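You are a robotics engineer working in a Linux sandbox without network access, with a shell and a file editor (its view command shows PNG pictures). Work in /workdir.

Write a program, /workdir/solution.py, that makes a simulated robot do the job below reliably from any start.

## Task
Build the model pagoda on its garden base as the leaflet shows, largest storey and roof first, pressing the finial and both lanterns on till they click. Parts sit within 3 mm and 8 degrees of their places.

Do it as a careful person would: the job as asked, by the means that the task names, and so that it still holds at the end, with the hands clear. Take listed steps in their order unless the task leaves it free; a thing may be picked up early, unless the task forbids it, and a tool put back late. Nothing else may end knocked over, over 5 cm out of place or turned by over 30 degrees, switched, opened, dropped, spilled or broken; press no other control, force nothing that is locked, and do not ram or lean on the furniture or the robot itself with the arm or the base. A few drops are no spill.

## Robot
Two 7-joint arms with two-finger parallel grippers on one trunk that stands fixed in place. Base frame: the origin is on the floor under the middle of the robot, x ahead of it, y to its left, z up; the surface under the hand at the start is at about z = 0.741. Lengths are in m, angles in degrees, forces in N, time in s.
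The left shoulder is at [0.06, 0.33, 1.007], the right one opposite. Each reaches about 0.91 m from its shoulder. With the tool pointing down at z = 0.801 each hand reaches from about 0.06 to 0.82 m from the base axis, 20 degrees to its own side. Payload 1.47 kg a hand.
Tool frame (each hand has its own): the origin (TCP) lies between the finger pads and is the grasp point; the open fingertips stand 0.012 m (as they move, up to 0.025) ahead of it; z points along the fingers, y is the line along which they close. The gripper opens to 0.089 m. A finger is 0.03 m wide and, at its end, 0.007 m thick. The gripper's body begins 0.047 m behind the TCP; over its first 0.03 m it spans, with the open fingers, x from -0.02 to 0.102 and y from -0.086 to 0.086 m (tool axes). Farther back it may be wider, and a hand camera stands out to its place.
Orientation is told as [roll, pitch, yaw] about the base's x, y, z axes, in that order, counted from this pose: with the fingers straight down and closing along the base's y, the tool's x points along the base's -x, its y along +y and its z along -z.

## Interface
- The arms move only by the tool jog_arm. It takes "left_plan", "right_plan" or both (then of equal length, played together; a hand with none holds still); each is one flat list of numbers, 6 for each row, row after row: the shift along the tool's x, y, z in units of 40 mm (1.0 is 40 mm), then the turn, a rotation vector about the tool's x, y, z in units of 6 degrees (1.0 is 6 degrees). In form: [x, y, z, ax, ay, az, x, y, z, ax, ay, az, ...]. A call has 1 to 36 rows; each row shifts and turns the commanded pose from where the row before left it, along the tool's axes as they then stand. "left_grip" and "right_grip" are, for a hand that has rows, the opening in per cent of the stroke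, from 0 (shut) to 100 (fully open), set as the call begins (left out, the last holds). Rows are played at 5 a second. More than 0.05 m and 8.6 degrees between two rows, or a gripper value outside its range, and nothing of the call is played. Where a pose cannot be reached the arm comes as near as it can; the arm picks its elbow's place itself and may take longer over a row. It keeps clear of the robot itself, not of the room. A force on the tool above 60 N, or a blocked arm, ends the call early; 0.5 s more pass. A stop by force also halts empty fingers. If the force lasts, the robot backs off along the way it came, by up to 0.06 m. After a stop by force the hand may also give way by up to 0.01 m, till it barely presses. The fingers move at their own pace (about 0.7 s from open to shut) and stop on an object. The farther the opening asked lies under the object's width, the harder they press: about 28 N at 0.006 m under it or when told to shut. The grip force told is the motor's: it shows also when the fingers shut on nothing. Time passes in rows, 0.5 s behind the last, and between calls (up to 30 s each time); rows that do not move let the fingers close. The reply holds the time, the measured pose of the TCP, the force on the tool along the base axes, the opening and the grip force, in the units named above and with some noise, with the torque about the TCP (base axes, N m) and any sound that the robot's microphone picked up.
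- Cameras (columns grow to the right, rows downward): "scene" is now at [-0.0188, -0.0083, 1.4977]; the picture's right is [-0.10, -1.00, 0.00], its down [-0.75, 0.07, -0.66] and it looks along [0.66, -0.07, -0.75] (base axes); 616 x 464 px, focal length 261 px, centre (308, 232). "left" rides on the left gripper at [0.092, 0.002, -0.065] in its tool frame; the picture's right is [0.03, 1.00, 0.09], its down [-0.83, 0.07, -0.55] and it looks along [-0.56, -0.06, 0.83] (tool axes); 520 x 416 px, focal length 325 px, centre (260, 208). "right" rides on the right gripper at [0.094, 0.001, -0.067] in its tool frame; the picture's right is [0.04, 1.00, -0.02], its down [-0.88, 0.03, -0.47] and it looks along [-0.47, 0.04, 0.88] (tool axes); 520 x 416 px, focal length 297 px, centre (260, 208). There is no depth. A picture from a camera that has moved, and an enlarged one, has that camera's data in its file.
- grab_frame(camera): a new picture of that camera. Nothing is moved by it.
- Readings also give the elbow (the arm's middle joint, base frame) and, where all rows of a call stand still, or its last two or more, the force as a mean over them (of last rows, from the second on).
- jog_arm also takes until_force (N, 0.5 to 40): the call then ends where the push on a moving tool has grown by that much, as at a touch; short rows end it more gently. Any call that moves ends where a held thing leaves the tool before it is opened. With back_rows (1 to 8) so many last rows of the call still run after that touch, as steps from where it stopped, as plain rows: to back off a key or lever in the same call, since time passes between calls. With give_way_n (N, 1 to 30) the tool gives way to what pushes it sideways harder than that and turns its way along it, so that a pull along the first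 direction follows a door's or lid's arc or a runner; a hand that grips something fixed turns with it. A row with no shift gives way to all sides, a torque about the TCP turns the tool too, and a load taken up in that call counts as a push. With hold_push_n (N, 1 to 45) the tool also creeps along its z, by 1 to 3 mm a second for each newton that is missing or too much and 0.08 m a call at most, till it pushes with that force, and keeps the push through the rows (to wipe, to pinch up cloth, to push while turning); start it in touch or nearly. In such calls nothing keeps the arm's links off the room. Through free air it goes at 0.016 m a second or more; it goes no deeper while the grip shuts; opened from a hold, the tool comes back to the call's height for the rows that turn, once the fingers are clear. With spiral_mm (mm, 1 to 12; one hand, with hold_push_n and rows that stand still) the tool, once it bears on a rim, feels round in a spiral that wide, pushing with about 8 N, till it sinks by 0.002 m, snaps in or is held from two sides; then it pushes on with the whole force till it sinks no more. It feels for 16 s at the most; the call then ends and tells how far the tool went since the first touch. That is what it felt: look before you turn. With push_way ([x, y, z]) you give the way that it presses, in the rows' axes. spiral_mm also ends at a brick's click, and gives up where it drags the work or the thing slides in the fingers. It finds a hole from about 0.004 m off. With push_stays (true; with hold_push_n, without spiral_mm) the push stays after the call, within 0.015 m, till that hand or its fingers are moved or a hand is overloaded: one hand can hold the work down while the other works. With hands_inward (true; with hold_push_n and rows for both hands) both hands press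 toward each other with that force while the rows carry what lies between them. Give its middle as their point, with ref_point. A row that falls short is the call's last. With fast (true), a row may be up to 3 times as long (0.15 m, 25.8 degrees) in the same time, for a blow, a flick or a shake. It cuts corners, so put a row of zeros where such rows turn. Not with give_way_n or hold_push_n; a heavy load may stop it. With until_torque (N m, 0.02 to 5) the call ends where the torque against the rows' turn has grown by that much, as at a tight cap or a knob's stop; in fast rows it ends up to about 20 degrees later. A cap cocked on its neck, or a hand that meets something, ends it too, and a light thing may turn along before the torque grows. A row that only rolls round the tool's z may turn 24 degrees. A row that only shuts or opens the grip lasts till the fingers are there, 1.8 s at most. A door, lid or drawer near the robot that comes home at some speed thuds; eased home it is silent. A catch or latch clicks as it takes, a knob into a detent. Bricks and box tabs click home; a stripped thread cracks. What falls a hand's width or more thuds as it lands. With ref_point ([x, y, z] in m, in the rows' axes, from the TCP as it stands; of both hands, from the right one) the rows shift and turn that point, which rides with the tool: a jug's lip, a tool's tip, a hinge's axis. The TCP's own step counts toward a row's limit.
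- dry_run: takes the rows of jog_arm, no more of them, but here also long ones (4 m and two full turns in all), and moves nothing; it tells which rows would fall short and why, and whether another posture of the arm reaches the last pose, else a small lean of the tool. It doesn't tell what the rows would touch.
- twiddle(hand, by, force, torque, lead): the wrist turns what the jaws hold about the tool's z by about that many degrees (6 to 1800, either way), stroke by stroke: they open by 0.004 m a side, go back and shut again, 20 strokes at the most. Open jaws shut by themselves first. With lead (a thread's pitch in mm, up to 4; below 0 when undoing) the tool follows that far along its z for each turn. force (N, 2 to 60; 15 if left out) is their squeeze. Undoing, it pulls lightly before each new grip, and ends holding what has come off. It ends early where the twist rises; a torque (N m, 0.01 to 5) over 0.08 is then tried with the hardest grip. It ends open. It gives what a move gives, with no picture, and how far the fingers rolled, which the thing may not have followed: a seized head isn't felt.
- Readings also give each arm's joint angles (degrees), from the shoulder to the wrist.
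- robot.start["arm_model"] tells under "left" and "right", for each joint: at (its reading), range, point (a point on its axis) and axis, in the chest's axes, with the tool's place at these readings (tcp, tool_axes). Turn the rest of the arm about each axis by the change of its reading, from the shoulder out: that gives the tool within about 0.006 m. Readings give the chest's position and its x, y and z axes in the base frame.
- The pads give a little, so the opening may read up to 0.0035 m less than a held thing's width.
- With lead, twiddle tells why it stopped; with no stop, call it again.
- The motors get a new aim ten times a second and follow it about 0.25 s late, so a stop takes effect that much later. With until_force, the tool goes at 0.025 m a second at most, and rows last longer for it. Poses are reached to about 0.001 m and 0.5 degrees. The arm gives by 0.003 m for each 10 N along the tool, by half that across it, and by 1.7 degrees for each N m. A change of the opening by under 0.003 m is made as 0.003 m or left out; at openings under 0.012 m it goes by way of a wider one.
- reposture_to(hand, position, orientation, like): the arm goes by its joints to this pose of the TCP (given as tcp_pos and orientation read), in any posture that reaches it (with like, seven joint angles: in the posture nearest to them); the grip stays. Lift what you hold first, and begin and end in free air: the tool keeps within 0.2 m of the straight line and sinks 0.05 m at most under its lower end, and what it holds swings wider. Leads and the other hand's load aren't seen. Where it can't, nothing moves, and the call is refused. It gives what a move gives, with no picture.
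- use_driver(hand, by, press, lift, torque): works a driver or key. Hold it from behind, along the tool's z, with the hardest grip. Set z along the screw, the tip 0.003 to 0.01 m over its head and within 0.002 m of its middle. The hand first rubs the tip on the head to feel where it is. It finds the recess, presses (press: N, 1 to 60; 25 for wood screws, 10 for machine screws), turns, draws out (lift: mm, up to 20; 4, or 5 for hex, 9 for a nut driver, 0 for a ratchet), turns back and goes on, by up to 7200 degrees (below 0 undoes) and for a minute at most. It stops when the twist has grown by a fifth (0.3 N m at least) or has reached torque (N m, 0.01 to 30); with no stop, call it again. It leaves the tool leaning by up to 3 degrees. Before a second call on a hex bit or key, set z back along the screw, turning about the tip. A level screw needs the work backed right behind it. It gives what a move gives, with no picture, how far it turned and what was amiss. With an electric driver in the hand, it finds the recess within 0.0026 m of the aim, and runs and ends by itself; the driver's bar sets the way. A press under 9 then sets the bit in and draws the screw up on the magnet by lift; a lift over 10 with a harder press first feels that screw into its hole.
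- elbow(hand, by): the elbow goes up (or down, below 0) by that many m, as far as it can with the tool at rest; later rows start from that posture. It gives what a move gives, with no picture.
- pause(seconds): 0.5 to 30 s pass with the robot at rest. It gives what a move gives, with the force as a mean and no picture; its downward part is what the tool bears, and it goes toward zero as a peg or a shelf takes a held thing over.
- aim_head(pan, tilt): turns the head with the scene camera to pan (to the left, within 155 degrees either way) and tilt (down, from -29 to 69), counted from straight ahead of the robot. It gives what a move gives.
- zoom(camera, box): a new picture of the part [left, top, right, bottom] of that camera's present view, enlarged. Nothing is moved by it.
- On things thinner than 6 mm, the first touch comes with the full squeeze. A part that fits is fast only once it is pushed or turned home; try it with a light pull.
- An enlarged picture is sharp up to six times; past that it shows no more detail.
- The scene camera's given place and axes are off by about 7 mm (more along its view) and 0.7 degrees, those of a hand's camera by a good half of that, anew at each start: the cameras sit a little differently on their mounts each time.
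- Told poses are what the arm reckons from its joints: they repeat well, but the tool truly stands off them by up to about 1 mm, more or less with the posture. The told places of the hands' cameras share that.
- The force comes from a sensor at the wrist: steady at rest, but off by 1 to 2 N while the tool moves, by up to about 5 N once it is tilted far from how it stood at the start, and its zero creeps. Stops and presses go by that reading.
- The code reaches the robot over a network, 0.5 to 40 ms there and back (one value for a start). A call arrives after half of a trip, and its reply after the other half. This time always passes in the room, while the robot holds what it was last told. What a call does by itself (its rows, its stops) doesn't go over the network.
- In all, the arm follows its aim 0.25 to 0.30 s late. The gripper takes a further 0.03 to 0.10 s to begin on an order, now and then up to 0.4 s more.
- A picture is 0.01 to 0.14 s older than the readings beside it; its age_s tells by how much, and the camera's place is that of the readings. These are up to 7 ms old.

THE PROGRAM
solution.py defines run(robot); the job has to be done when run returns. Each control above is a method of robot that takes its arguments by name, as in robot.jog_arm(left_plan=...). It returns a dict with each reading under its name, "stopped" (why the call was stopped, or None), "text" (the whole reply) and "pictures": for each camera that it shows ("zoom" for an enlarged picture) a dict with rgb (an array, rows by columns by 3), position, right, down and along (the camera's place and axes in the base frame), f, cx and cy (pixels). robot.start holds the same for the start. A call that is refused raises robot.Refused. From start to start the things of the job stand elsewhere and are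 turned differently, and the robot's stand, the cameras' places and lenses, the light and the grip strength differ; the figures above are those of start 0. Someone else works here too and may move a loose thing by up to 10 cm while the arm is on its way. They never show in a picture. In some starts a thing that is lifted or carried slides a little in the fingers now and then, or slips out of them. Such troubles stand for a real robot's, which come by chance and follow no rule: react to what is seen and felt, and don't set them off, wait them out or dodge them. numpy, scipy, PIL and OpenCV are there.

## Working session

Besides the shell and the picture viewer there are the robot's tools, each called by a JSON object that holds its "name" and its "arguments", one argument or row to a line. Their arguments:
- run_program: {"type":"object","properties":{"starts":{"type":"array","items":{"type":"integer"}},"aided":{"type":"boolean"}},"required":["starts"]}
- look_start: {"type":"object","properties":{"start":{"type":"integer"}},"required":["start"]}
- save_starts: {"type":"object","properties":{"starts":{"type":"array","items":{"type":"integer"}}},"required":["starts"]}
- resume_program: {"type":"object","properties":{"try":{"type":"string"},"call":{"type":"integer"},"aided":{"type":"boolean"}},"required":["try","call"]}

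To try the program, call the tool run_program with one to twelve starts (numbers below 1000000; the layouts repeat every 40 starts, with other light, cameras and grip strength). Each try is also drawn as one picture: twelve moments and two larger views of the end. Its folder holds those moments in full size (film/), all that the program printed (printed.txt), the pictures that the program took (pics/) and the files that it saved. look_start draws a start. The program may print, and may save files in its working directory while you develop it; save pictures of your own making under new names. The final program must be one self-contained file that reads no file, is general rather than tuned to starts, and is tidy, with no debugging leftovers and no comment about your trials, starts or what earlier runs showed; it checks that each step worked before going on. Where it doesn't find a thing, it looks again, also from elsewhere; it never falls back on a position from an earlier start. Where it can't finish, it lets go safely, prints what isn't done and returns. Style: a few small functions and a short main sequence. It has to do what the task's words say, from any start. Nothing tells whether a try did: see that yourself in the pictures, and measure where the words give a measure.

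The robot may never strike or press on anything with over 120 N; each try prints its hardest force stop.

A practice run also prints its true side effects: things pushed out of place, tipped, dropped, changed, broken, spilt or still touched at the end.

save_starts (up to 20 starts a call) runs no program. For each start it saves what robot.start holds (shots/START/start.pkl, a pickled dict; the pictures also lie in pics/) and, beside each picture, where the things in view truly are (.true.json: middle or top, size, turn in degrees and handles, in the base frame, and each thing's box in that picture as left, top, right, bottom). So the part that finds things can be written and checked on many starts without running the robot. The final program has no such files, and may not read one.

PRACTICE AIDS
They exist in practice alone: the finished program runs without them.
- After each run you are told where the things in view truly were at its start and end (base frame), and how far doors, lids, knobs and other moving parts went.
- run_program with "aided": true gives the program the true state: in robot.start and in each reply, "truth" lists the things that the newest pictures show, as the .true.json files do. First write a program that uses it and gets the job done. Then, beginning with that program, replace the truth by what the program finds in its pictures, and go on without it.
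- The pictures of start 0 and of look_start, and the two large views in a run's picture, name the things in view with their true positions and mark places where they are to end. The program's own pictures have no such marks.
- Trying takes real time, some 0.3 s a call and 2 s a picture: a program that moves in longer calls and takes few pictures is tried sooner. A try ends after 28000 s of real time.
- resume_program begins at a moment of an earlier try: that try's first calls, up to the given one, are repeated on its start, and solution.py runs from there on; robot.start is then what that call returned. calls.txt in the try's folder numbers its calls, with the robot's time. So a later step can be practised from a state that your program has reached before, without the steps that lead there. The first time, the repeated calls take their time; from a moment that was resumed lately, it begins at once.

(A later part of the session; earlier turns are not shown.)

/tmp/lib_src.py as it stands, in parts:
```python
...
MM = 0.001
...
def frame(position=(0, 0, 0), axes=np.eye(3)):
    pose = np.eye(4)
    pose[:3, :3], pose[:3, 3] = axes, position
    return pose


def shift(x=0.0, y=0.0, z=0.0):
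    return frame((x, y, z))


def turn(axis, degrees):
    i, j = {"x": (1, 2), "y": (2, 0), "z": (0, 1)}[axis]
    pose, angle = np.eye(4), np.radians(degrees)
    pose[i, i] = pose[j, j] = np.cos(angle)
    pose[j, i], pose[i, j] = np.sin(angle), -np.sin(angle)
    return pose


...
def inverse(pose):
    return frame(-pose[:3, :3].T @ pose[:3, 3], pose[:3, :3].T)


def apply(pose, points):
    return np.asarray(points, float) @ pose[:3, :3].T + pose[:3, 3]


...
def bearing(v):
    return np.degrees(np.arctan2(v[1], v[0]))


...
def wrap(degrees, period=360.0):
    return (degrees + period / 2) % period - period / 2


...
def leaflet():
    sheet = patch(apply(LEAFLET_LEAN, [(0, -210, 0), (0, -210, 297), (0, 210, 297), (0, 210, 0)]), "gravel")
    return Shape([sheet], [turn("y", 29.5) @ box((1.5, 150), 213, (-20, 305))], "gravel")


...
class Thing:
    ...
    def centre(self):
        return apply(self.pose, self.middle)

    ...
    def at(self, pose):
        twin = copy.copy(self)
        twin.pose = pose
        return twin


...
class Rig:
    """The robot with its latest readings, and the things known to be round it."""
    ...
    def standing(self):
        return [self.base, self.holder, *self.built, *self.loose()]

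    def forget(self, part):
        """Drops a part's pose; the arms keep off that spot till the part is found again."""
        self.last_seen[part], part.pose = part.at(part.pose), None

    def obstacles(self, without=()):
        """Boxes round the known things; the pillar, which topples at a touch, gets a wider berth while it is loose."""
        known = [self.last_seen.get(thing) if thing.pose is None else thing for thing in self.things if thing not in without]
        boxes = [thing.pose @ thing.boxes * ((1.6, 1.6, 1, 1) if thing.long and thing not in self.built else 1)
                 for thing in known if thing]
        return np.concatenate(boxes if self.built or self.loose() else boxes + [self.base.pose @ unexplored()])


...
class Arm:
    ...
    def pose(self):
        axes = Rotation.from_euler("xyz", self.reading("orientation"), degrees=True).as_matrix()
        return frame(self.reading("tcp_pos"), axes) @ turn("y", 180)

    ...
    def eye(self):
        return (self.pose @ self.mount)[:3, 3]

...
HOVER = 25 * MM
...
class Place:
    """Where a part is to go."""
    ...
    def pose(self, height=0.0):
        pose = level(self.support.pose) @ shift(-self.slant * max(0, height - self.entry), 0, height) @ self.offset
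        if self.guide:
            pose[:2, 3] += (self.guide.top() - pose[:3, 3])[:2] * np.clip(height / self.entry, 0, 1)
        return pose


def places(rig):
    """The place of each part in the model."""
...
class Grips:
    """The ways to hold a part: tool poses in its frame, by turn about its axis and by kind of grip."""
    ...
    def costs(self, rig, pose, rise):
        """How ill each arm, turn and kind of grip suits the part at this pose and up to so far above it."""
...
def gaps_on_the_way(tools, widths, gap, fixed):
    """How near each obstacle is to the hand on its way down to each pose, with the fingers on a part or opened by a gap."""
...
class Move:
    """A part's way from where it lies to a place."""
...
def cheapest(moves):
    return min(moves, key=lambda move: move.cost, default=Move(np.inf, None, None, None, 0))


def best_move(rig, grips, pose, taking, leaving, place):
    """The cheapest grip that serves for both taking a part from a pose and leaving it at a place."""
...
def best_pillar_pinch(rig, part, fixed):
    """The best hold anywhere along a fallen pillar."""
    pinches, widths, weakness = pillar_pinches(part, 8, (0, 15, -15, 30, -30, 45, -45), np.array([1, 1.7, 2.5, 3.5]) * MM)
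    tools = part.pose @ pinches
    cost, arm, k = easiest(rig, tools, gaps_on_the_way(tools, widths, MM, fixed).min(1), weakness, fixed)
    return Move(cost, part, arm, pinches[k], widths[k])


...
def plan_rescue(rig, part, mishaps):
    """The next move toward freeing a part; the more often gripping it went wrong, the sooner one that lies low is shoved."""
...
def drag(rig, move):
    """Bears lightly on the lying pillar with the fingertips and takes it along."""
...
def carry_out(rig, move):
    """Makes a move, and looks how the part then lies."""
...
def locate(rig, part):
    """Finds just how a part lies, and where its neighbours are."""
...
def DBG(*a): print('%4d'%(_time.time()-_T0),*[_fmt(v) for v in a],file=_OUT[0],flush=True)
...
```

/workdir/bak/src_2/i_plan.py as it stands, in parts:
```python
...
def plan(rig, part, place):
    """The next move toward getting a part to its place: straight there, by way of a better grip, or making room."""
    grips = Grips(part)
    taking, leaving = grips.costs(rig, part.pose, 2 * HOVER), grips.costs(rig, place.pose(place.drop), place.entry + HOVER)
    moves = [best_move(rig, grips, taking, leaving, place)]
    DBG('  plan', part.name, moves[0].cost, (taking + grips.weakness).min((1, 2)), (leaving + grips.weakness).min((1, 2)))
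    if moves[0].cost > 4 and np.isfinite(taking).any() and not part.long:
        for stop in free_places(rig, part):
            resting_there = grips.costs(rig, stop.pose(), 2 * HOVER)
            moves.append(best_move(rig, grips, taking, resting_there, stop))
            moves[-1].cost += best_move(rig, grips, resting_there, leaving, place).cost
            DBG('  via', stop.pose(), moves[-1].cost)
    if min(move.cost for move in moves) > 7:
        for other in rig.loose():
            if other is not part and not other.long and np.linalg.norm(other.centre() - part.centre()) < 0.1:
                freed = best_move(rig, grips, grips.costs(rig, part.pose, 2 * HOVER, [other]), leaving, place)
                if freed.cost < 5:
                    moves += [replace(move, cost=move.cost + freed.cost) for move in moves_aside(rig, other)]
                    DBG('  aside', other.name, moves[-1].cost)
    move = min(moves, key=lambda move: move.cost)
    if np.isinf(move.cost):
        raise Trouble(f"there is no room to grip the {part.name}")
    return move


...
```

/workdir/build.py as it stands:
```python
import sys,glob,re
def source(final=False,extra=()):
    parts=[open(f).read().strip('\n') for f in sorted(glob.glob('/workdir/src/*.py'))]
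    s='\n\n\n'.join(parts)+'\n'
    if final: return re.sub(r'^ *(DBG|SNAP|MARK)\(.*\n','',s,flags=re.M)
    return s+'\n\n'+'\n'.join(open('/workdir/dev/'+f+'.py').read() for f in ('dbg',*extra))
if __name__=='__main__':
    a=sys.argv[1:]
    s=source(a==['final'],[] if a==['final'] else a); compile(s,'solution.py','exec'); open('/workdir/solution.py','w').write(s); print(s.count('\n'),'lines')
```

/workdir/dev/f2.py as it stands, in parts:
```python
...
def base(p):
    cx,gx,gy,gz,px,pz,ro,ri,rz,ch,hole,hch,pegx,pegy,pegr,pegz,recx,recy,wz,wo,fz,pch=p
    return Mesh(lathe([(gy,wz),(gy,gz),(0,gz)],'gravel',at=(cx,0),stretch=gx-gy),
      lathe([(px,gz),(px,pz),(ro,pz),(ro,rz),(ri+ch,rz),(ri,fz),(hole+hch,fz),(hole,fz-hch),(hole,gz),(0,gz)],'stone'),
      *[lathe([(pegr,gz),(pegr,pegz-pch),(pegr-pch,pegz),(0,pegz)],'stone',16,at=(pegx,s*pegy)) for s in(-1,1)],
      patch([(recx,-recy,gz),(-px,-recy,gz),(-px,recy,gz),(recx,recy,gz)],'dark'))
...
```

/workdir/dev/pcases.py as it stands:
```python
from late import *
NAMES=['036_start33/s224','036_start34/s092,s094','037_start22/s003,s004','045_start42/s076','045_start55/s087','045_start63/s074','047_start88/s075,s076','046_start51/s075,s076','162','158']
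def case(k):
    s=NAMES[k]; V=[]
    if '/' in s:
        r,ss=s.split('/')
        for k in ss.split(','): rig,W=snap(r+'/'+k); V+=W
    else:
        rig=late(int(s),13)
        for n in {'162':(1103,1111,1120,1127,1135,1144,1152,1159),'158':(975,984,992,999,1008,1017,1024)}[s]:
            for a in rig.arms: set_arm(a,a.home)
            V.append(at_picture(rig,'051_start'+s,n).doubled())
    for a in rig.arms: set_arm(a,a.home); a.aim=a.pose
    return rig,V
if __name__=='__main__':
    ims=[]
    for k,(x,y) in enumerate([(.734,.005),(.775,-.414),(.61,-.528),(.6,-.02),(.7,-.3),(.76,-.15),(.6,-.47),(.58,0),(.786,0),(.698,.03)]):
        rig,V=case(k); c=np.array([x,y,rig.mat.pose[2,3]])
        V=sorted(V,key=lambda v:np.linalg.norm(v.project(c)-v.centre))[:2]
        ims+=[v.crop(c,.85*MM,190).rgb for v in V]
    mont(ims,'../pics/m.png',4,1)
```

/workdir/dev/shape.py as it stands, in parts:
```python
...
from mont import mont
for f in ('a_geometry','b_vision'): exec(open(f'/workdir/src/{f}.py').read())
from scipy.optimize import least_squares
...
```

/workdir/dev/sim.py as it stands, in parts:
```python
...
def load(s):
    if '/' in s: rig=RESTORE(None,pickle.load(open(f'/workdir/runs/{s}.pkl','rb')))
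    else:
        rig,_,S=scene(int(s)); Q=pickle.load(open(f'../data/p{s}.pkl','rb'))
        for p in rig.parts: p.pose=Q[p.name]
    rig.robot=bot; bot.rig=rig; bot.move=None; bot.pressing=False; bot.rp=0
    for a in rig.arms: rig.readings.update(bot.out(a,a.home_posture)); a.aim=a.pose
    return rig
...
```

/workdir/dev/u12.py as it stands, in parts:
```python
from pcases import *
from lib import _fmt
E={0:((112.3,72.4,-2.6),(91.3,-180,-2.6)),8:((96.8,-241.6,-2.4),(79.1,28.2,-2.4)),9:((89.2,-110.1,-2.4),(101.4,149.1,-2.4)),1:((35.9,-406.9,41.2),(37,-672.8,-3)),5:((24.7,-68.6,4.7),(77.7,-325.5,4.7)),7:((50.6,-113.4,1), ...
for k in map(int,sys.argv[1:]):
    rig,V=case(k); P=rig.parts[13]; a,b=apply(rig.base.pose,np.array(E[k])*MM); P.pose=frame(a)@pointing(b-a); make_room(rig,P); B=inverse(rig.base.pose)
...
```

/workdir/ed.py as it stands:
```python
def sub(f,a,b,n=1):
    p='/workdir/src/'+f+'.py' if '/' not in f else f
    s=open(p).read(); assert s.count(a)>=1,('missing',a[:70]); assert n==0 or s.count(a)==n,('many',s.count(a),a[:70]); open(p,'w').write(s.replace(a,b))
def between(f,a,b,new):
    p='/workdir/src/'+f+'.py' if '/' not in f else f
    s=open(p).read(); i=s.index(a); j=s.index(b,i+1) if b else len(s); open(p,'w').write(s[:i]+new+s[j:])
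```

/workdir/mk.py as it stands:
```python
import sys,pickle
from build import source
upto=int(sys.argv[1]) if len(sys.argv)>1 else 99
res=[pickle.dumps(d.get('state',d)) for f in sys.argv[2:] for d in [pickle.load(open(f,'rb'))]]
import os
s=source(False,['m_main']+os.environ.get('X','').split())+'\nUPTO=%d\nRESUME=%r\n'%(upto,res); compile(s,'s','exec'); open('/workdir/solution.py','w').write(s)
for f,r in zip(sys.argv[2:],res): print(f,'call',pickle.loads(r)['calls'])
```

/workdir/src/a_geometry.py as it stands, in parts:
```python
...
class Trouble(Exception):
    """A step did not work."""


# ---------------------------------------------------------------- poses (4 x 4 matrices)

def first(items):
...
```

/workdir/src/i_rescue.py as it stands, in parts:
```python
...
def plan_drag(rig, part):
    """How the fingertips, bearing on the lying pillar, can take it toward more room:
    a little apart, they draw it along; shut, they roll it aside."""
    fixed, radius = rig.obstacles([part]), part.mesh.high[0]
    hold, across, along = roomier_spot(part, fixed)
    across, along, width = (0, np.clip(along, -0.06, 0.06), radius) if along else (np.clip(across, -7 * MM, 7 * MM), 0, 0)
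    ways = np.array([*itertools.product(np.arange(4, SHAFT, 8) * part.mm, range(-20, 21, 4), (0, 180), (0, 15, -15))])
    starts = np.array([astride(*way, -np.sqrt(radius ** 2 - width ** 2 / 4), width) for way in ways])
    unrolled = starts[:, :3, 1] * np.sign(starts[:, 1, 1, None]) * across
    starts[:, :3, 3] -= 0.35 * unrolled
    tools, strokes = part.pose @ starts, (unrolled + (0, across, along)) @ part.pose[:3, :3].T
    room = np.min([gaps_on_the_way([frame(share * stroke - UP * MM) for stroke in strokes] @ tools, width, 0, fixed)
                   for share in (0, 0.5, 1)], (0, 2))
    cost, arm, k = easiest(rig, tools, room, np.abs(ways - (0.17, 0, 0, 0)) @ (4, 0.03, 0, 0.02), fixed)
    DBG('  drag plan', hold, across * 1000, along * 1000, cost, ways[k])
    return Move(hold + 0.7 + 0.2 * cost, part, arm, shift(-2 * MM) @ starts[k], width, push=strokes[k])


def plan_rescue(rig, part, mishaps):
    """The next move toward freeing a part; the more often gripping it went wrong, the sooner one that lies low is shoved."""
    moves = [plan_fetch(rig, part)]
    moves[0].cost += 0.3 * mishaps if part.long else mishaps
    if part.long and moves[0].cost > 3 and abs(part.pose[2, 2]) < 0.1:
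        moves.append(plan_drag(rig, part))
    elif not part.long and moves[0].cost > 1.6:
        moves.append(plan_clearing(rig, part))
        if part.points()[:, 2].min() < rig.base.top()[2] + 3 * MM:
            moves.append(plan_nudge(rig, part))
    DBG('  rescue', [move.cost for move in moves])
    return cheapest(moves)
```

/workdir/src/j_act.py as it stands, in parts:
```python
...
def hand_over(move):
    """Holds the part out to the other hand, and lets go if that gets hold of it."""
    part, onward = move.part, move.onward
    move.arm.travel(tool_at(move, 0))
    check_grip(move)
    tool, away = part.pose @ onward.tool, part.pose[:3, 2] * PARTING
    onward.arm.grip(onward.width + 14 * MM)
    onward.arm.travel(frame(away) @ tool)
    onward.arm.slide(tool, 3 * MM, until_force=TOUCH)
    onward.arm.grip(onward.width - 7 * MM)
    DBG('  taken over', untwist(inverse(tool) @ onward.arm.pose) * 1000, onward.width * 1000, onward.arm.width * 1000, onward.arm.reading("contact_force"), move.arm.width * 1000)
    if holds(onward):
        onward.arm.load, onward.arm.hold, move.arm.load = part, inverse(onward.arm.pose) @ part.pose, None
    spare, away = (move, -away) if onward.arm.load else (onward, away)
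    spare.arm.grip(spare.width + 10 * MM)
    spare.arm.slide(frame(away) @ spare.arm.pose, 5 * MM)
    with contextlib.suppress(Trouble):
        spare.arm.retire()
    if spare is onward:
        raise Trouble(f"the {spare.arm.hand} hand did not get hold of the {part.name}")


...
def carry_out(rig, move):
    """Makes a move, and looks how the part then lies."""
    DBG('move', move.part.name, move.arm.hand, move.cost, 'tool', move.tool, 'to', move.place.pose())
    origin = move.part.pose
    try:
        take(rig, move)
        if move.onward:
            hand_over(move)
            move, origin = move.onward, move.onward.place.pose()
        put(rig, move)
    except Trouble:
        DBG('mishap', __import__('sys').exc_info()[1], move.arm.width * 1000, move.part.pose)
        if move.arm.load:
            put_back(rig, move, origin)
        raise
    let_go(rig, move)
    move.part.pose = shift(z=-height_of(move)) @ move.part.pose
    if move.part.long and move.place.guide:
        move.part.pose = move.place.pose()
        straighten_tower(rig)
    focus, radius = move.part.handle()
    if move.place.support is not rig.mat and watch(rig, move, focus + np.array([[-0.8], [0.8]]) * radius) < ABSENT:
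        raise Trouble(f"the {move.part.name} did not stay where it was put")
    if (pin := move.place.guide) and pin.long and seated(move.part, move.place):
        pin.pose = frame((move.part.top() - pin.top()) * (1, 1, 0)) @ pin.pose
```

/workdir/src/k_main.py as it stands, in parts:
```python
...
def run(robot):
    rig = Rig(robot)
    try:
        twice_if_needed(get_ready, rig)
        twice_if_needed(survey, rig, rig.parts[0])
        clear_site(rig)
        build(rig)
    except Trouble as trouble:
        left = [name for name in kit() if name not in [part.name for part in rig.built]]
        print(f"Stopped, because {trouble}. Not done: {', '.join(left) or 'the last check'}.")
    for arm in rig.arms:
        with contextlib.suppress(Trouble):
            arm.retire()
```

```bash
cd /workdir && cat > /tmp/e.py <<'EOF'
from ed import *
sub('a_geometry','''    """A step did not work."""
''','''    """A step did not work."""


FAILURES = (Trouble, ArithmeticError, IndexError, ValueError, cv2.error)      # an odd view can also defeat the maths
''')
sub('j_act','''    except Trouble:
        DBG('mishap\'''','''    except FAILURES:
        DBG('mishap\'''')
sub('k_main','''        except Trouble:
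            DBG('TROUBLE', __import__('sys').exc_info()[1])
            mishaps''','''        except FAILURES:
            DBG('TROUBLE', __import__('sys').exc_info()[1], '' if isinstance(__import__('sys').exc_info()[1], Trouble) else __import__('traceback').format_exc()[-900:])
            mishaps''')
sub('k_main','''    except Trouble:
        DBG('TROUBLE', __import__('sys').exc_info()[1])
        step''','''    except FAILURES:
        DBG('TROUBLE', __import__('sys').exc_info()[1])
        step''')
sub('k_main','except Trouble as trouble:','except FAILURES as trouble:')
sub('k_main','''            with contextlib.suppress(Trouble):
                locate''','''            with contextlib.suppress(*FAILURES):
                locate''')
sub('i_rescue','Move(hold + 0.7 + 0.2 * cost','Move(hold + 2 + 0.2 * cost')
sub('i_rescue','moves[0].cost > 3 and','moves[0].cost > 4 and')
EOF
PYTHONPATH=. python3 /tmp/e.py && cd dev && timeout 550 python3 u12.py 0 8 9 5 2>&1 | tail -30
```

```text
   0 036_start33/s224 centre [732.97 2.65 752.76] lane 31.987
   3   easiest 2.994 1 <728.7 -87.2 778.7 y94.0 t160.9> 1.005 30 1.005
   4   rescue [3.62]
   4    -> 3.616 right 4.606 [-216.42 -5.53 -26.02 -11.93 14.95 -1.57] <88.8 -142.8 23.4 y88.4 t160.9> None
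   5 162 centre [784.71 4.69 746.14] lane 25.677
   8   easiest inf 0 <804.6 -108.3 770.0 y-80.0 t180.0> -14.679 0 0.215
  15   easiest 2.284 1 <783.2 -37.2 776.7 y104.2 t158.2> 3.039 154 3.440
  15   drag plan 5.164 0 -60.000 2.284 [0.09 -16.00 180.00 15.00]
  15   rescue [inf 7.62]
  15    -> 7.621 right 4.868 [-94.21 8.77 -32.59 -23.00 -24.56 174.72] <81.9 -148.2 30.2 y98.0 t158.2> [0.01 -0.06 0.00]
  16 158 centre [696.96 30.06 744.01] lane 30.682
  19   easiest 2.607 1 <695.7 -72.0 770.0 y92.9 t163.5> 0.918 7 1.582
  20   rescue [3.24]
  20    -> 3.244 right 9.439 [-27.74 3.18 -25.94 -23.33 -10.84 177.24] <87.3 -82.2 23.5 y89.2 t163.5> None
  20 045_start63/s074 centre [761.09 -150.67 762.13] lane 28.882
  25   easiest 1.911 1 <763.4 -166.7 785.1 y-71.9 t173.0> 1.378 4208 3.647
  26   rescue [3.07]
  26    -> 3.072 right 9.542 [-147.10 -2.81 -22.92 -0.00 10.99 179.68] <51.7 -213.2 27.6 y-78.3 t173.0> None
```

```bash
cd /workdir && cat dev/late.py dev/lib.py | head -90; cat /tmp/lint.py; cat /tmp/m.py; cat lg.py
```

```text
# rig of a late moment of a final-build run: setup state from run 052, first n parts put in their places
import warnings; warnings.simplefilter("ignore")
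from lib import *
def late(start,n,setup='052'):
    rig=RESTORE(None,pickle.load(open(f'/workdir/runs/{setup}_start{start}/state00.pkl','rb')))
    for p,pl in list(places(rig).items())[:n]: p.pose=pl.pose(); rig.built.append(p)
    for a in rig.arms: set_arm(a,a.home); a.aim=a.pose
    return rig
def picfile(run,n): return glob.glob(f'/workdir/runs/{run}/pics/{n:03d}_*.png')[0]
def toolpose(rig,run,n):
    f=picfile(run,n); arm=rig.arms['right' in f]; return arm,camera_pose(picture(f))@inverse(arm.mount)
class Replay:
    class Refused(Exception): pass
    def __init__(s,run): s.run=run
    def grab_frame(s,camera,**k): p=picture(picfile(s.run,s.n)); s.n+=1; return dict(pictures={camera:p,'zoom':p})
    zoom=grab_frame
def at_picture(rig,run,n,width=OPEN):
    rig.robot=Replay(run); rig.robot.n=n; rig.moved=-9
    if 'scene' in picfile(run,n): return rig.head
    arm,T=toolpose(rig,run,n); set_arm(arm,T,width); arm.aim=arm.pose; return arm.camera
import sys,json,pickle,glob,time
sys.path.insert(0,'/workdir')
from mont import mont
from build import source
open('/tmp/lib_src.py','w').write(source())
exec(compile(source(),'/tmp/lib_src.py','exec'))
np.set_printoptions(precision=3,suppress=True,linewidth=170)
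def picture(f):
    d=json.load(open(f.replace('.png','.json'))); d['rgb']=cv2.imread(f)[...,::-1].copy(); return d
def pview(f,corr=np.eye(4),white=150.):
    p=picture(f); return View(p['rgb'],camera_pose(p)@corr,p['f'],np.array([p['cx'],p['cy']])-.5,np.ones(3)*white,np.zeros((0,4,3)))
def draw(view,things,k=1,others=(),col=(0,255,255),count=1200,img=None):
    img=cv2.resize(view.rgb,None,fx=k,fy=k,interpolation=cv2.INTER_CUBIC if k>=1 else cv2.INTER_AREA) if img is None else img
    for t in things:
        if t.pose is None: continue
        p,_=outline(view,t,covers_of(view,t,others),count)
        for u,v in (view.project(apply(t.pose,p))+.5)*k-.5: img[int(round(v)),int(round(u))]=col
    return img
class Fake:
    class Refused(Exception): pass
    def __init__(s,n): s.start=pickle.load(open(f'/workdir/shots/{n%40}/start.pkl','rb'))
def set_arm(arm,pose,width=None):
    q,ok=arm.kinematics.solve([pose]); R=arm.rig.readings; h=arm.hand
    R[h+'_tcp_pos']=pose[:3,3]; R[h+'_orientation']=Rotation.from_matrix((pose@turn('y',180))[:3,:3]).as_euler('xyz',degrees=True); R[h+'_joint angles']=q[0]
    if width is not None: R[h+'_width']=width
def snap(f):
    f=glob.glob('/workdir/runs/'+f+'*.pkl')[0]; D=pickle.load(open(f,'rb')); return RESTORE(None,D['state']),[UNPACK(v) for v in D['views']]
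def six(T): return untwist(T)*np.repeat([1000,57.3],3)
import ast,collections,builtins
src=open('/workdir/solution.py').read(); T=ast.parse(src)
for f in ast.walk(T):
    if isinstance(f,ast.FunctionDef):
        st={n.id for n in ast.walk(f) if isinstance(n,ast.Name) and isinstance(n.ctx,ast.Store)}|{a.arg for a in f.args.args}
        ld={n.id for n in ast.walk(f) if isinstance(n,ast.Name) and isinstance(n.ctx,ast.Load)}
        u=st-ld-{'_','self'}
        if u: print('unused',f.name,u)
        if f.end_lineno-f.lineno>33: print('long',f.name,f.end_lineno-f.lineno)
loads={n.id for n in ast.walk(T) if isinstance(n,ast.Name) and isinstance(n.ctx,ast.Load)}|{n.attr for n in ast.walk(T) if isinstance(n,ast.Attribute) and isinstance(n.ctx,ast.Load)}
defs={n.name for n in ast.walk(T) if isinstance(n,(ast.FunctionDef,ast.ClassDef))}|{n.id for s in T.body if isinstance(s,ast.Assign) for n in ast.walk(s) if isinstance(n,ast.Name) and isinstance(n.ctx,ast.Store)}|{(a.asname or a.name) for s in T.body if isinstance(s,(ast.Import,ast.ImportFrom)) for a in s.names}
print('never used',defs-loads)
alls={n.id for n in ast.walk(T) if isinstance(n,ast.Name) and isinstance(n.ctx,ast.Store)}|{a.arg for a in ast.walk(T) if isinstance(a,ast.arg)}|defs|set(dir(builtins))|{h.name for h in ast.walk(T) if isinstance(h,ast.ExceptHandler)}
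print('undefined',{n.id for n in ast.walk(T) if isinstance(n,ast.Name)}-alls)
print(collections.Counter(len(l)//10*10 for l in src.split('\n') if len(l)>=110))
import glob,cv2,numpy as np,re,os
ims=[]
for d in sorted(glob.glob('runs/050_start*')):
    P=sorted(glob.glob(d+'/pics/*.png'),key=lambda p:int(os.path.basename(p).split('_')[0]))
    k=max(i for i,p in enumerate(P) if 'scene' in p)
    im=cv2.imread(P[k+1]); h,w=im.shape[:2]
    sc=cv2.imread(P[k])
    import json
    J=json.load(open(P[k][:-4]+'.json')); Z=json.load(open(P[k+1][:-4]+'.json'))
    im=im[:,w//2-130:w//2+130].copy(); cv2.putText(im,d[-3:],(5,20),0,.7,(0,255,255),2); ims.append(im)
    print(d,[os.path.basename(p).split('_')[0] for p in P if 'scene' in p])
cv2.imwrite('pics/end050.png',np.vstack([np.hstack(ims[:6]),np.hstack(ims[6:])]))
# roofs 1-5, block, spire, finial, stair, lanterns: x,y,z,yaw
T={140:"580 -108 811 89;580 -108 848 89;580 -108 884 179;580 -108 921 89;581 -107 957 -91;580 -107 964 1;581 -107 988 0;580 -107 1021 0;534 -107 761 -91;501 -59 777 0;499 -153 777 0",
141:"639 54 812 94;639 54 850 -86;639 55 887 -86;639 55 925 -176;639 55 963 4;639 55 970 4;638 55 995 0;638 55 1029 0;591 52 760 -85;552 98 776 0;560 1 776 0",
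142:"635 25 812 93;635 25 850 -177;635 25 889 93;635 25 927 3;634 25 966 3;634 26 973 3;633 26 999 0;634 25 1034 0;585 23 759 -87;547 71 775 0;553 -28 775 0",
143:"688 39 824 -173;688 39 861 -83;689 39 898 97;689 39 935 -173;689 39 972 97;689 39 979 6;689 39 1004 0;688 39 1037 0;641 34 773 -84;603 77 789 0;614 -17 789 0",
144:"647 57 817 179;647 56 853 -1;647 57 889 -1;647 57 924 180;647 57 960 0;647 57 967 90;648 57 991 0;647 57 1024 0;601 56 768 -91;569 103 783 0;567 11 783 0",
145:"663 -152 821 83;663 -152 857 -7;663 -153 893 -7;663 -152 929 82;663 -152 965 -7;663 -152 972 83;663 -152 996 0;663 -152 1029 0;618 -147 771 -97;590 -96 787 0;579 -189 787 0",
146:"713 -153 814 84;713 -153 852 -6;713 -154 890 -6;713 -154 928 -96;713 -154 965 -6;713 -153 973 174;713 -153 998 0;712 -153 1032 0;664 -149 762 -95;635 -97 778 0;625 -194 778 0",
147:"581 86 810 96;581 86 848 -84;581 87 886 6;581 87 925 6;581 87 963 -174;581 87 970 -84;581 87 996 0;581 87 1030 0;534 81 757 -85;494 127 774 0;503 29 774 0",
148:"635 -13 810 86;635 -14 848 86;636 -14 886 -94;635 -14 924 -4;636 -14 962 -94;636 -14 969 -94;636 -15 995 0;636 -14 1029 0;587 -11 758 -94;555 41 774 0;549 -57 774 0",
149:"630 88 807 91;630 87 845 -88;630 88 882 92;630 87 920 -88;630 87 958 2;631 87 965 -88;631 87 990 0;631 87 1024 0;581 86 756 -88;546 134 772 0;548 37 772 0",
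150:"615 7 823 88;615 7 859 178;615 7 895 178;615 7 931 178;615 6 967 178;615 6 974 -2;616 6 998 0;616 6 1030 0;569 8 773 -92;537 56 788 0;534 -37 788 0",
151:"672 -3 811 97;673 -4 849 7;674 -4 887 97;674 -4 925 -173;674 -3 963 97;674 -3 971 7;674 -3 996 0;674 -3 1030 0;625 -9 759 -83;584 36 775 0;596 -61 775 0"}
for s,t in T.items():
    A=np.array([r.split() for r in t.split(';')],float); L,R=A[9,:2],A[10,:2]
    k=(A[4,2]-A[0,2])/148; y=(L-R)/np.linalg.norm(L-R); x=np.array([y[1],-y[0]]); c=(L+R)/2+x*81.5*k; yaw=np.degrees(np.arctan2(x[1],x[0]))
    print(s,'scale %.3f/%.3f'%(k,np.linalg.norm(L-R)/96),'tower off %.1f'%np.linalg.norm(A[:8,:2]-c,axis=1).max(),'stair %.1f'%np.linalg.norm(A[8,:2]-c+x*47.3*k),'yaw %.1f'%np.abs((A[[0,1,2,3,4,5,8],3]-yaw+45)%90-45).max(),'z',np.round(np.r_[A[0,2]-A[9,2],np.diff(A[:8,2]),A[9,2]-A[8,2]]/k,1))
import sys,re
# lg.py RUN [from-part [to-part]] ; compact view of dbg.txt
f=sys.argv[1]; a=int(sys.argv[2]) if len(sys.argv)>2 else 0; b=int(sys.argv[3]) if len(sys.argv)>3 else 99
k=-1; out=[]
for l in open(f'/workdir/runs/{f}/dbg.txt'):
    l=re.sub(' +',' ',l.rstrip()); m=re.search(r'===== (\d+)',l)
    if m: k=int(m.group(1))
    if not a<=k<=b: continue
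    if not m: l=re.sub(r'^ ?\d+ ','',l)
    l=re.sub(r'(\[[^\]]*\])',lambda m:re.sub(r'-?\d+\.\d+',lambda n:('%.1f'%float(n.group())).replace('-0.0','0').replace('.0',''),m.group(1)),l)
    w=l.split()[0] if l.split() else ''
    if w in('lower','press') and 'plan' not in l:
        l=l.replace('False ','').replace('True','STOP')
        if w=='lower' and 'STOP' not in l: l=re.sub(r'(\d+\.\d)\d* \[.*',r'\1',l)
        if out and out[-1].startswith(w) and 'plan' not in out[-1]:
            out[-1]=(out[-1] if w=='lower' else 'press ..')+l[5:]; continue
    if w=='via' or w=='seek': continue
    out.append(l)
print('\n'.join(o[:330] for o in out))
```

```bash
cd /workdir && cat > dev/q1.py <<'EOF'
def TRUTH(rig,P,tag):
    T=rig.readings.get('truth') or []
    for t in (T['things'] if isinstance(T,dict) else T):
        if 'pillar' in t['name'] or 'pole' in t['name']:
            B=inverse(rig.base.pose); c=apply(B,np.array(t['centre']))*1000
            DBG('  TRUTH',tag,t['name'],c,'yaw',t.get('yaw'),'tilt',t.get('tilt'),'est-true',(apply(B,P.centre())*1000-c) if P.pose is not None else None,bearing(P.pose[:3,2]) if P.pose is not None else '')
def build(rig):
    P=rig.parts[13]; seats=places(rig); old={p:p.pose for p in rig.parts[:13]}; ghosts=[]
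    for p in old: p.pose=seats[p].pose(); ghosts.append(p.at(p.pose))
    goal=Place(rig.base,seats[P].offset,seats[P].entry,ghosts[-2],drop=2*MM,gap=HOVER)
    for p,q in old.items(): p.pose=q
    rig.things+=ghosts; standing=Rig.standing; Rig.standing=lambda self:standing(self)+ghosts
    lane=(inverse(rig.base.pose)@rig.leaflet.pose)[0,3]-74*P.mm; mid=74*P.mm+lane/2; DBG('lane',lane*1000)
    seed=int(abs(rig.base.pose[1,3])*1e4)
    locate(rig,P); TRUTH(rig,P,'start'); grips=Grips(P); taking=grips.costs(rig,P.pose,2*HOVER); moves=[]
    for flip in (90,-90):
        target=rig.base.pose@shift(mid,-.04,.02)@turn('z',flip)@turn('y',90)@frame(-P.middle)
        place=Place(rig.mat,inverse(rig.mat.pose)@target); rig.things.remove(rig.leaflet); 
        rig.things.append(rig.leaflet); moves.append(best_move(rig,grips,P.pose,taking,grips.costs(rig,target,HOVER),place)); DBG('lay',moves[-1].cost)
    for z in (.035,.05,.07):
        if np.isinf(cheapest(moves).cost):
            for flip in (90,-90):
                target=rig.base.pose@shift(mid-.003,-.05,z)@turn('z',flip)@turn('y',90)@frame(-P.middle); place=Place(rig.mat,inverse(rig.mat.pose)@target)
                moves.append(best_move(rig,grips,P.pose,taking,grips.costs(rig,target,HOVER),place)); DBG('lay',z,moves[-1].cost)
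    with contextlib.suppress(Trouble): carry_out(rig,cheapest(moves))
    for trial,(x,y,skew) in enumerate([(.004,-.01,4),(-.005,-.08,-3),(0,0,0)]):
        DBG('===== 13 trial',trial)
        if P.pose is not None: rig.forget(P)
        mishaps=1
        for step in range(7):
            try:
                locate(rig,P); TRUTH(rig,P,'located')
                move=plan_rescue(rig,P,mishaps)
                if np.isinf(move.cost): DBG('no move'); mishaps+=1; continue
                if not move.place: drag(rig,move); mishaps=0; continue
                B=inverse(rig.base.pose); c=apply(B,P.centre()); now=wrap(bearing((B@P.pose)[:3,2])-90,180)
                target=rig.base.pose@shift(mid+x,y,.012)@turn('z',skew-now)@frame(-c)@B@P.pose
                for k in range(40):
                    if gaps_on_the_way((target@move.tool)[None],move.width,2*MM,rig.obstacles([P])).min()>2*MM: break
                    target=frame(rig.base.pose[:3,:3]@(0,-.004*(k%2),.002*(1-k%2)))@target
                carry_out(rig,replace(move,place=Place(rig.mat,inverse(rig.mat.pose)@target))); DBG('FETCHED',k); break
            except Trouble as e: DBG('TROUBLE',e); mishaps+=1
_pf=plan_fetch
def plan_fetch(rig,part,shunned=()):
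    if not part.long: return _pf(rig,part,shunned)
    m=best_pillar_pinch(rig,part,rig.obstacles([part])); return replace(m,cost=m.cost+.6,place=Place(rig.mat,np.eye(4)))
EOF
X=q1 python3 mk.py 99 runs/052_start{156,158,161,162}/state00.pkl; python3 - <<'EOF'
import pickle
T=pickle.load(open('/workdir/runs/052_start158/endtruth.pkl','rb'))
print([t for t in T if 'pill' in t['name'] or 'pole' in t['name']], [t['name'] for t in T])
EOF
```

```text
runs/052_start156/state00.pkl call 124
runs/052_start158/state00.pkl call 123
runs/052_start161/state00.pkl call 126
runs/052_start162/state00.pkl call 129
[{'name': 'heart pillar', 'centre': [0.664, -0.376, 0.877], 'size': [0.009, 0.009, 0.26], 'yaw': -34.0, 'tilt': 0, 'foot_top_z': [0.747, 1.006]}] ['pagoda storey', 'pagoda roof', 'pagoda storey', 'pagoda roof', 'pagoda storey', 'pagoda roof', 'pagoda storey', 'pagoda roof', 'pagoda storey', 'pagoda roof', 'heart pillar', 'spire block', 'ringed spire', 'stone stair', 'spire finial', 'stone lantern']
```

```bash
cd /workdir && X=q1 python3 mk.py 99
```

```text
(no output)
```

{"name": "run_program", "arguments": {
  "starts": [158,162,156],
  "aided": true
}}

```text
start 158: the program ran to its end; ended at 1044 s after 895 calls; force stops 0; side effects: none; picture: runs/053_start158/film.png
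truly, at the start (base frame, m): pagoda storey middle [0.499, -0.217, 0.766], turned 30.0 degrees; pagoda roof middle [0.489, 0.313, 0.757], turned 94.0 degrees; pagoda storey middle [0.498, -0.121, 0.762], turned 90.0 degrees; pagoda roof middle [0.487, 0.19, 0.757], turned -84.0 degrees; pagoda storey middle [0.569, -0.363, 0.762], turned -150.0 degrees; pagoda roof middle [0.606, 0.243, 0.757], turned -165.0 degrees; pagoda storey middle [0.487, -0.286, 0.762], turned 1.0 degrees; pagoda roof middle [0.611, 0.142, 0.757], turned 114.0 degrees; pagoda storey middle [0.566, -0.136, 0.762], turned -29.0 degrees; pagoda roof middle [0.63, 0.406, 0.757], turned -48.0 degrees; heart pillar middle [0.664, -0.376, 0.877], turned -34.0 degrees; spire block middle [0.59, -0.177, 0.752], turned -29.0 degrees; ringed spire middle [0.429, -0.1, 0.746], turned -83.0 degrees; stone stair middle [0.64, -0.105, 0.753], turned 51.0 degrees; spire finial middle [0.628, -0.398, 0.753], turned -118.0 degrees; stone lantern middle [0.637, -0.205, 0.765], turned -34.0 degrees
truly, at the end (base frame, m): pagoda storey middle [0.499, -0.217, 0.766], turned 30.0 degrees; pagoda roof middle [0.489, 0.313, 0.757], turned 94.0 degrees; pagoda storey middle [0.498, -0.121, 0.762], turned 90.0 degrees; pagoda roof middle [0.487, 0.19, 0.757], turned -84.0 degrees; pagoda storey middle [0.569, -0.363, 0.762], turned -150.0 degrees; pagoda roof middle [0.606, 0.243, 0.757], turned -165.0 degrees; pagoda roof middle [0.611, 0.142, 0.757], turned 114.0 degrees; pagoda storey middle [0.566, -0.136, 0.762], turned -29.0 degrees; pagoda roof middle [0.63, 0.406, 0.757], turned -48.0 degrees; heart pillar middle [0.694, -0.03, 0.744], turned 5.0 degrees; spire block middle [0.59, -0.177, 0.752],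 turned -29.0 degrees; ringed spire middle [0.429, -0.1, 0.746], turned -83.0 degrees; stone stair middle [0.64, -0.105, 0.753], turned 51.0 degrees; spire finial middle [0.628, -0.398, 0.753], turned -118.0 degrees; stone lantern middle [0.637, -0.205, 0.765], turned -34.0 degrees

start 162: the program ran to its end; ended at 923 s after 716 calls; force stops 0; side effects: none; picture: runs/053_start162/film.png
truly, at the start (base frame, m): pagoda storey middle [0.591, -0.101, 0.769], turned -170.0 degrees; pagoda roof middle [0.661, 0.378, 0.759], turned 97.0 degrees; pagoda storey middle [0.6, -0.268, 0.765], turned -175.0 degrees; pagoda roof middle [0.526, 0.426, 0.759], turned 146.0 degrees; pagoda storey middle [0.601, -0.016, 0.765], turned 8.0 degrees; pagoda roof middle [0.685, 0.245, 0.759], turned -86.0 degrees; pagoda storey middle [0.619, -0.191, 0.765], turned -75.0 degrees; pagoda roof middle [0.552, 0.282, 0.759], turned 11.0 degrees; pagoda storey middle [0.678, -0.029, 0.765], turned 161.0 degrees; pagoda roof middle [0.683, 0.533, 0.759], turned 86.0 degrees; heart pillar middle [0.766, -0.291, 0.884], turned -29.0 degrees; spire block middle [0.656, -0.108, 0.755], turned -131.0 degrees; ringed spire middle [0.763, -0.23, 0.769], turned -52.0 degrees; stone stair middle [0.675, -0.167, 0.756], turned -26.0 degrees; stone lantern middle [0.76, -0.111, 0.759], turned 158.0 degrees; green craft board middle [0.645, 0.097, 0.76], turned -84.0 degrees
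truly, at the end (base frame, m): pagoda storey middle [0.591, -0.101, 0.769], turned -170.0 degrees; pagoda storey middle [0.6, -0.268, 0.765], turned -175.0 degrees; pagoda storey middle [0.601, -0.016, 0.765], turned 8.0 degrees; pagoda roof middle [0.673, 0.272, 0.759], turned -87.0 degrees; pagoda storey middle [0.619, -0.191, 0.765], turned -75.0 degrees; pagoda storey middle [0.678, -0.029, 0.765], turned 161.0 degrees; heart pillar middle [0.777, 0.099, 0.746], turned -172.0 degrees; spire block middle [0.656, -0.108, 0.755], turned -131.0 degrees; ringed spire middle [0.763, -0.23, 0.769], turned -52.0 degrees; stone stair middle [0.675, -0.167, 0.756], turned -26.0 degrees; spire finial middle [0.798, -0.381, 0.748], turned -103.0 degrees; stone lantern middle [0.76, -0.111, 0.759], turned 158.0 degrees
truly, parts that move: washers drawer slides from 0 (shut) to 95 (open) mm: 0 at the start, 0 to 0 on the way, 0 at the end; wind-up radio crank turns from 0 (shut) to 360 (open) degrees: -0 at the start, -0 to -0 on the way, -0 at the end

start 156: the program ran to its end; ended at 871 s after 659 calls; force stops 0; side effects: none; picture: runs/053_start156/film.png
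truly, at the start (base frame, m): pagoda storey middle [0.607, -0.364, 0.773], turned -18.0 degrees; pagoda roof middle [0.688, 0.259, 0.764], turned 93.0 degrees; pagoda storey middle [0.564, -0.212, 0.77], turned -45.0 degrees; pagoda roof middle [0.558, 0.322, 0.764], turned 5.0 degrees; pagoda storey middle [0.556, -0.118, 0.77], turned 167.0 degrees; pagoda roof middle [0.694, 0.136, 0.764], turned -97.0 degrees; pagoda storey middle [0.564, -0.285, 0.77], turned -64.0 degrees; pagoda roof middle [0.567, 0.179, 0.764], turned 158.0 degrees; pagoda storey middle [0.618, -0.125, 0.77], turned -75.0 degrees; pagoda roof middle [0.695, 0.419, 0.764], turned -127.0 degrees; heart pillar middle [0.716, -0.417, 0.888], turned -59.0 degrees; spire block middle [0.646, -0.186, 0.76], turned 73.0 degrees; ringed spire middle [0.767, -0.405, 0.773], turned -1.0 degrees; stone stair middle [0.702, -0.104, 0.761], turned 14.0 degrees; spire finial middle [0.681, -0.358, 0.76], turned 29.0 degrees; stone lantern middle [0.741, -0.212, 0.763], turned 85.0 degrees
truly, at the end (base frame, m): pagoda roof middle [0.688, 0.259, 0.764], turned 93.0 degrees; pagoda storey middle [0.564, -0.212, 0.77], turned -45.0 degrees; pagoda roof middle [0.558, 0.322, 0.764], turned 5.0 degrees; pagoda storey middle [0.556, -0.118, 0.77], turned 167.0 degrees; pagoda roof middle [0.694, 0.136, 0.764], turned -97.0 degrees; pagoda roof middle [0.567, 0.179, 0.764], turned 158.0 degrees; pagoda storey middle [0.618, -0.125, 0.77], turned -75.0 degrees; pagoda roof middle [0.695, 0.419, 0.764], turned -127.0 degrees; heart pillar middle [0.77, -0.017, 0.751], turned 5.0 degrees; spire block middle [0.646, -0.186, 0.76], turned 73.0 degrees; stone stair middle [0.702, -0.104, 0.761], turned 14.0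 degrees; stone lantern middle [0.741, -0.212, 0.763], turned 86.0 degrees; bunch of keys middle [0.55, 0.528, 0.749], turned -14.0 degrees
truly, parts that move: right pencil drawer slides from 0 (shut) to 300 (open) mm: 0 at the start, 0 to 0 on the way, 0 at the end; calculator plus button slides from 0 (shut) to 2 (open) mm: -0 at the start, -0 to -0 on the way, -0 at the end; wind-up radio crank turns from 0 (shut) to 360 (open) degrees: -0 at the start, -0 to -0 on the way, -0 at the end
```

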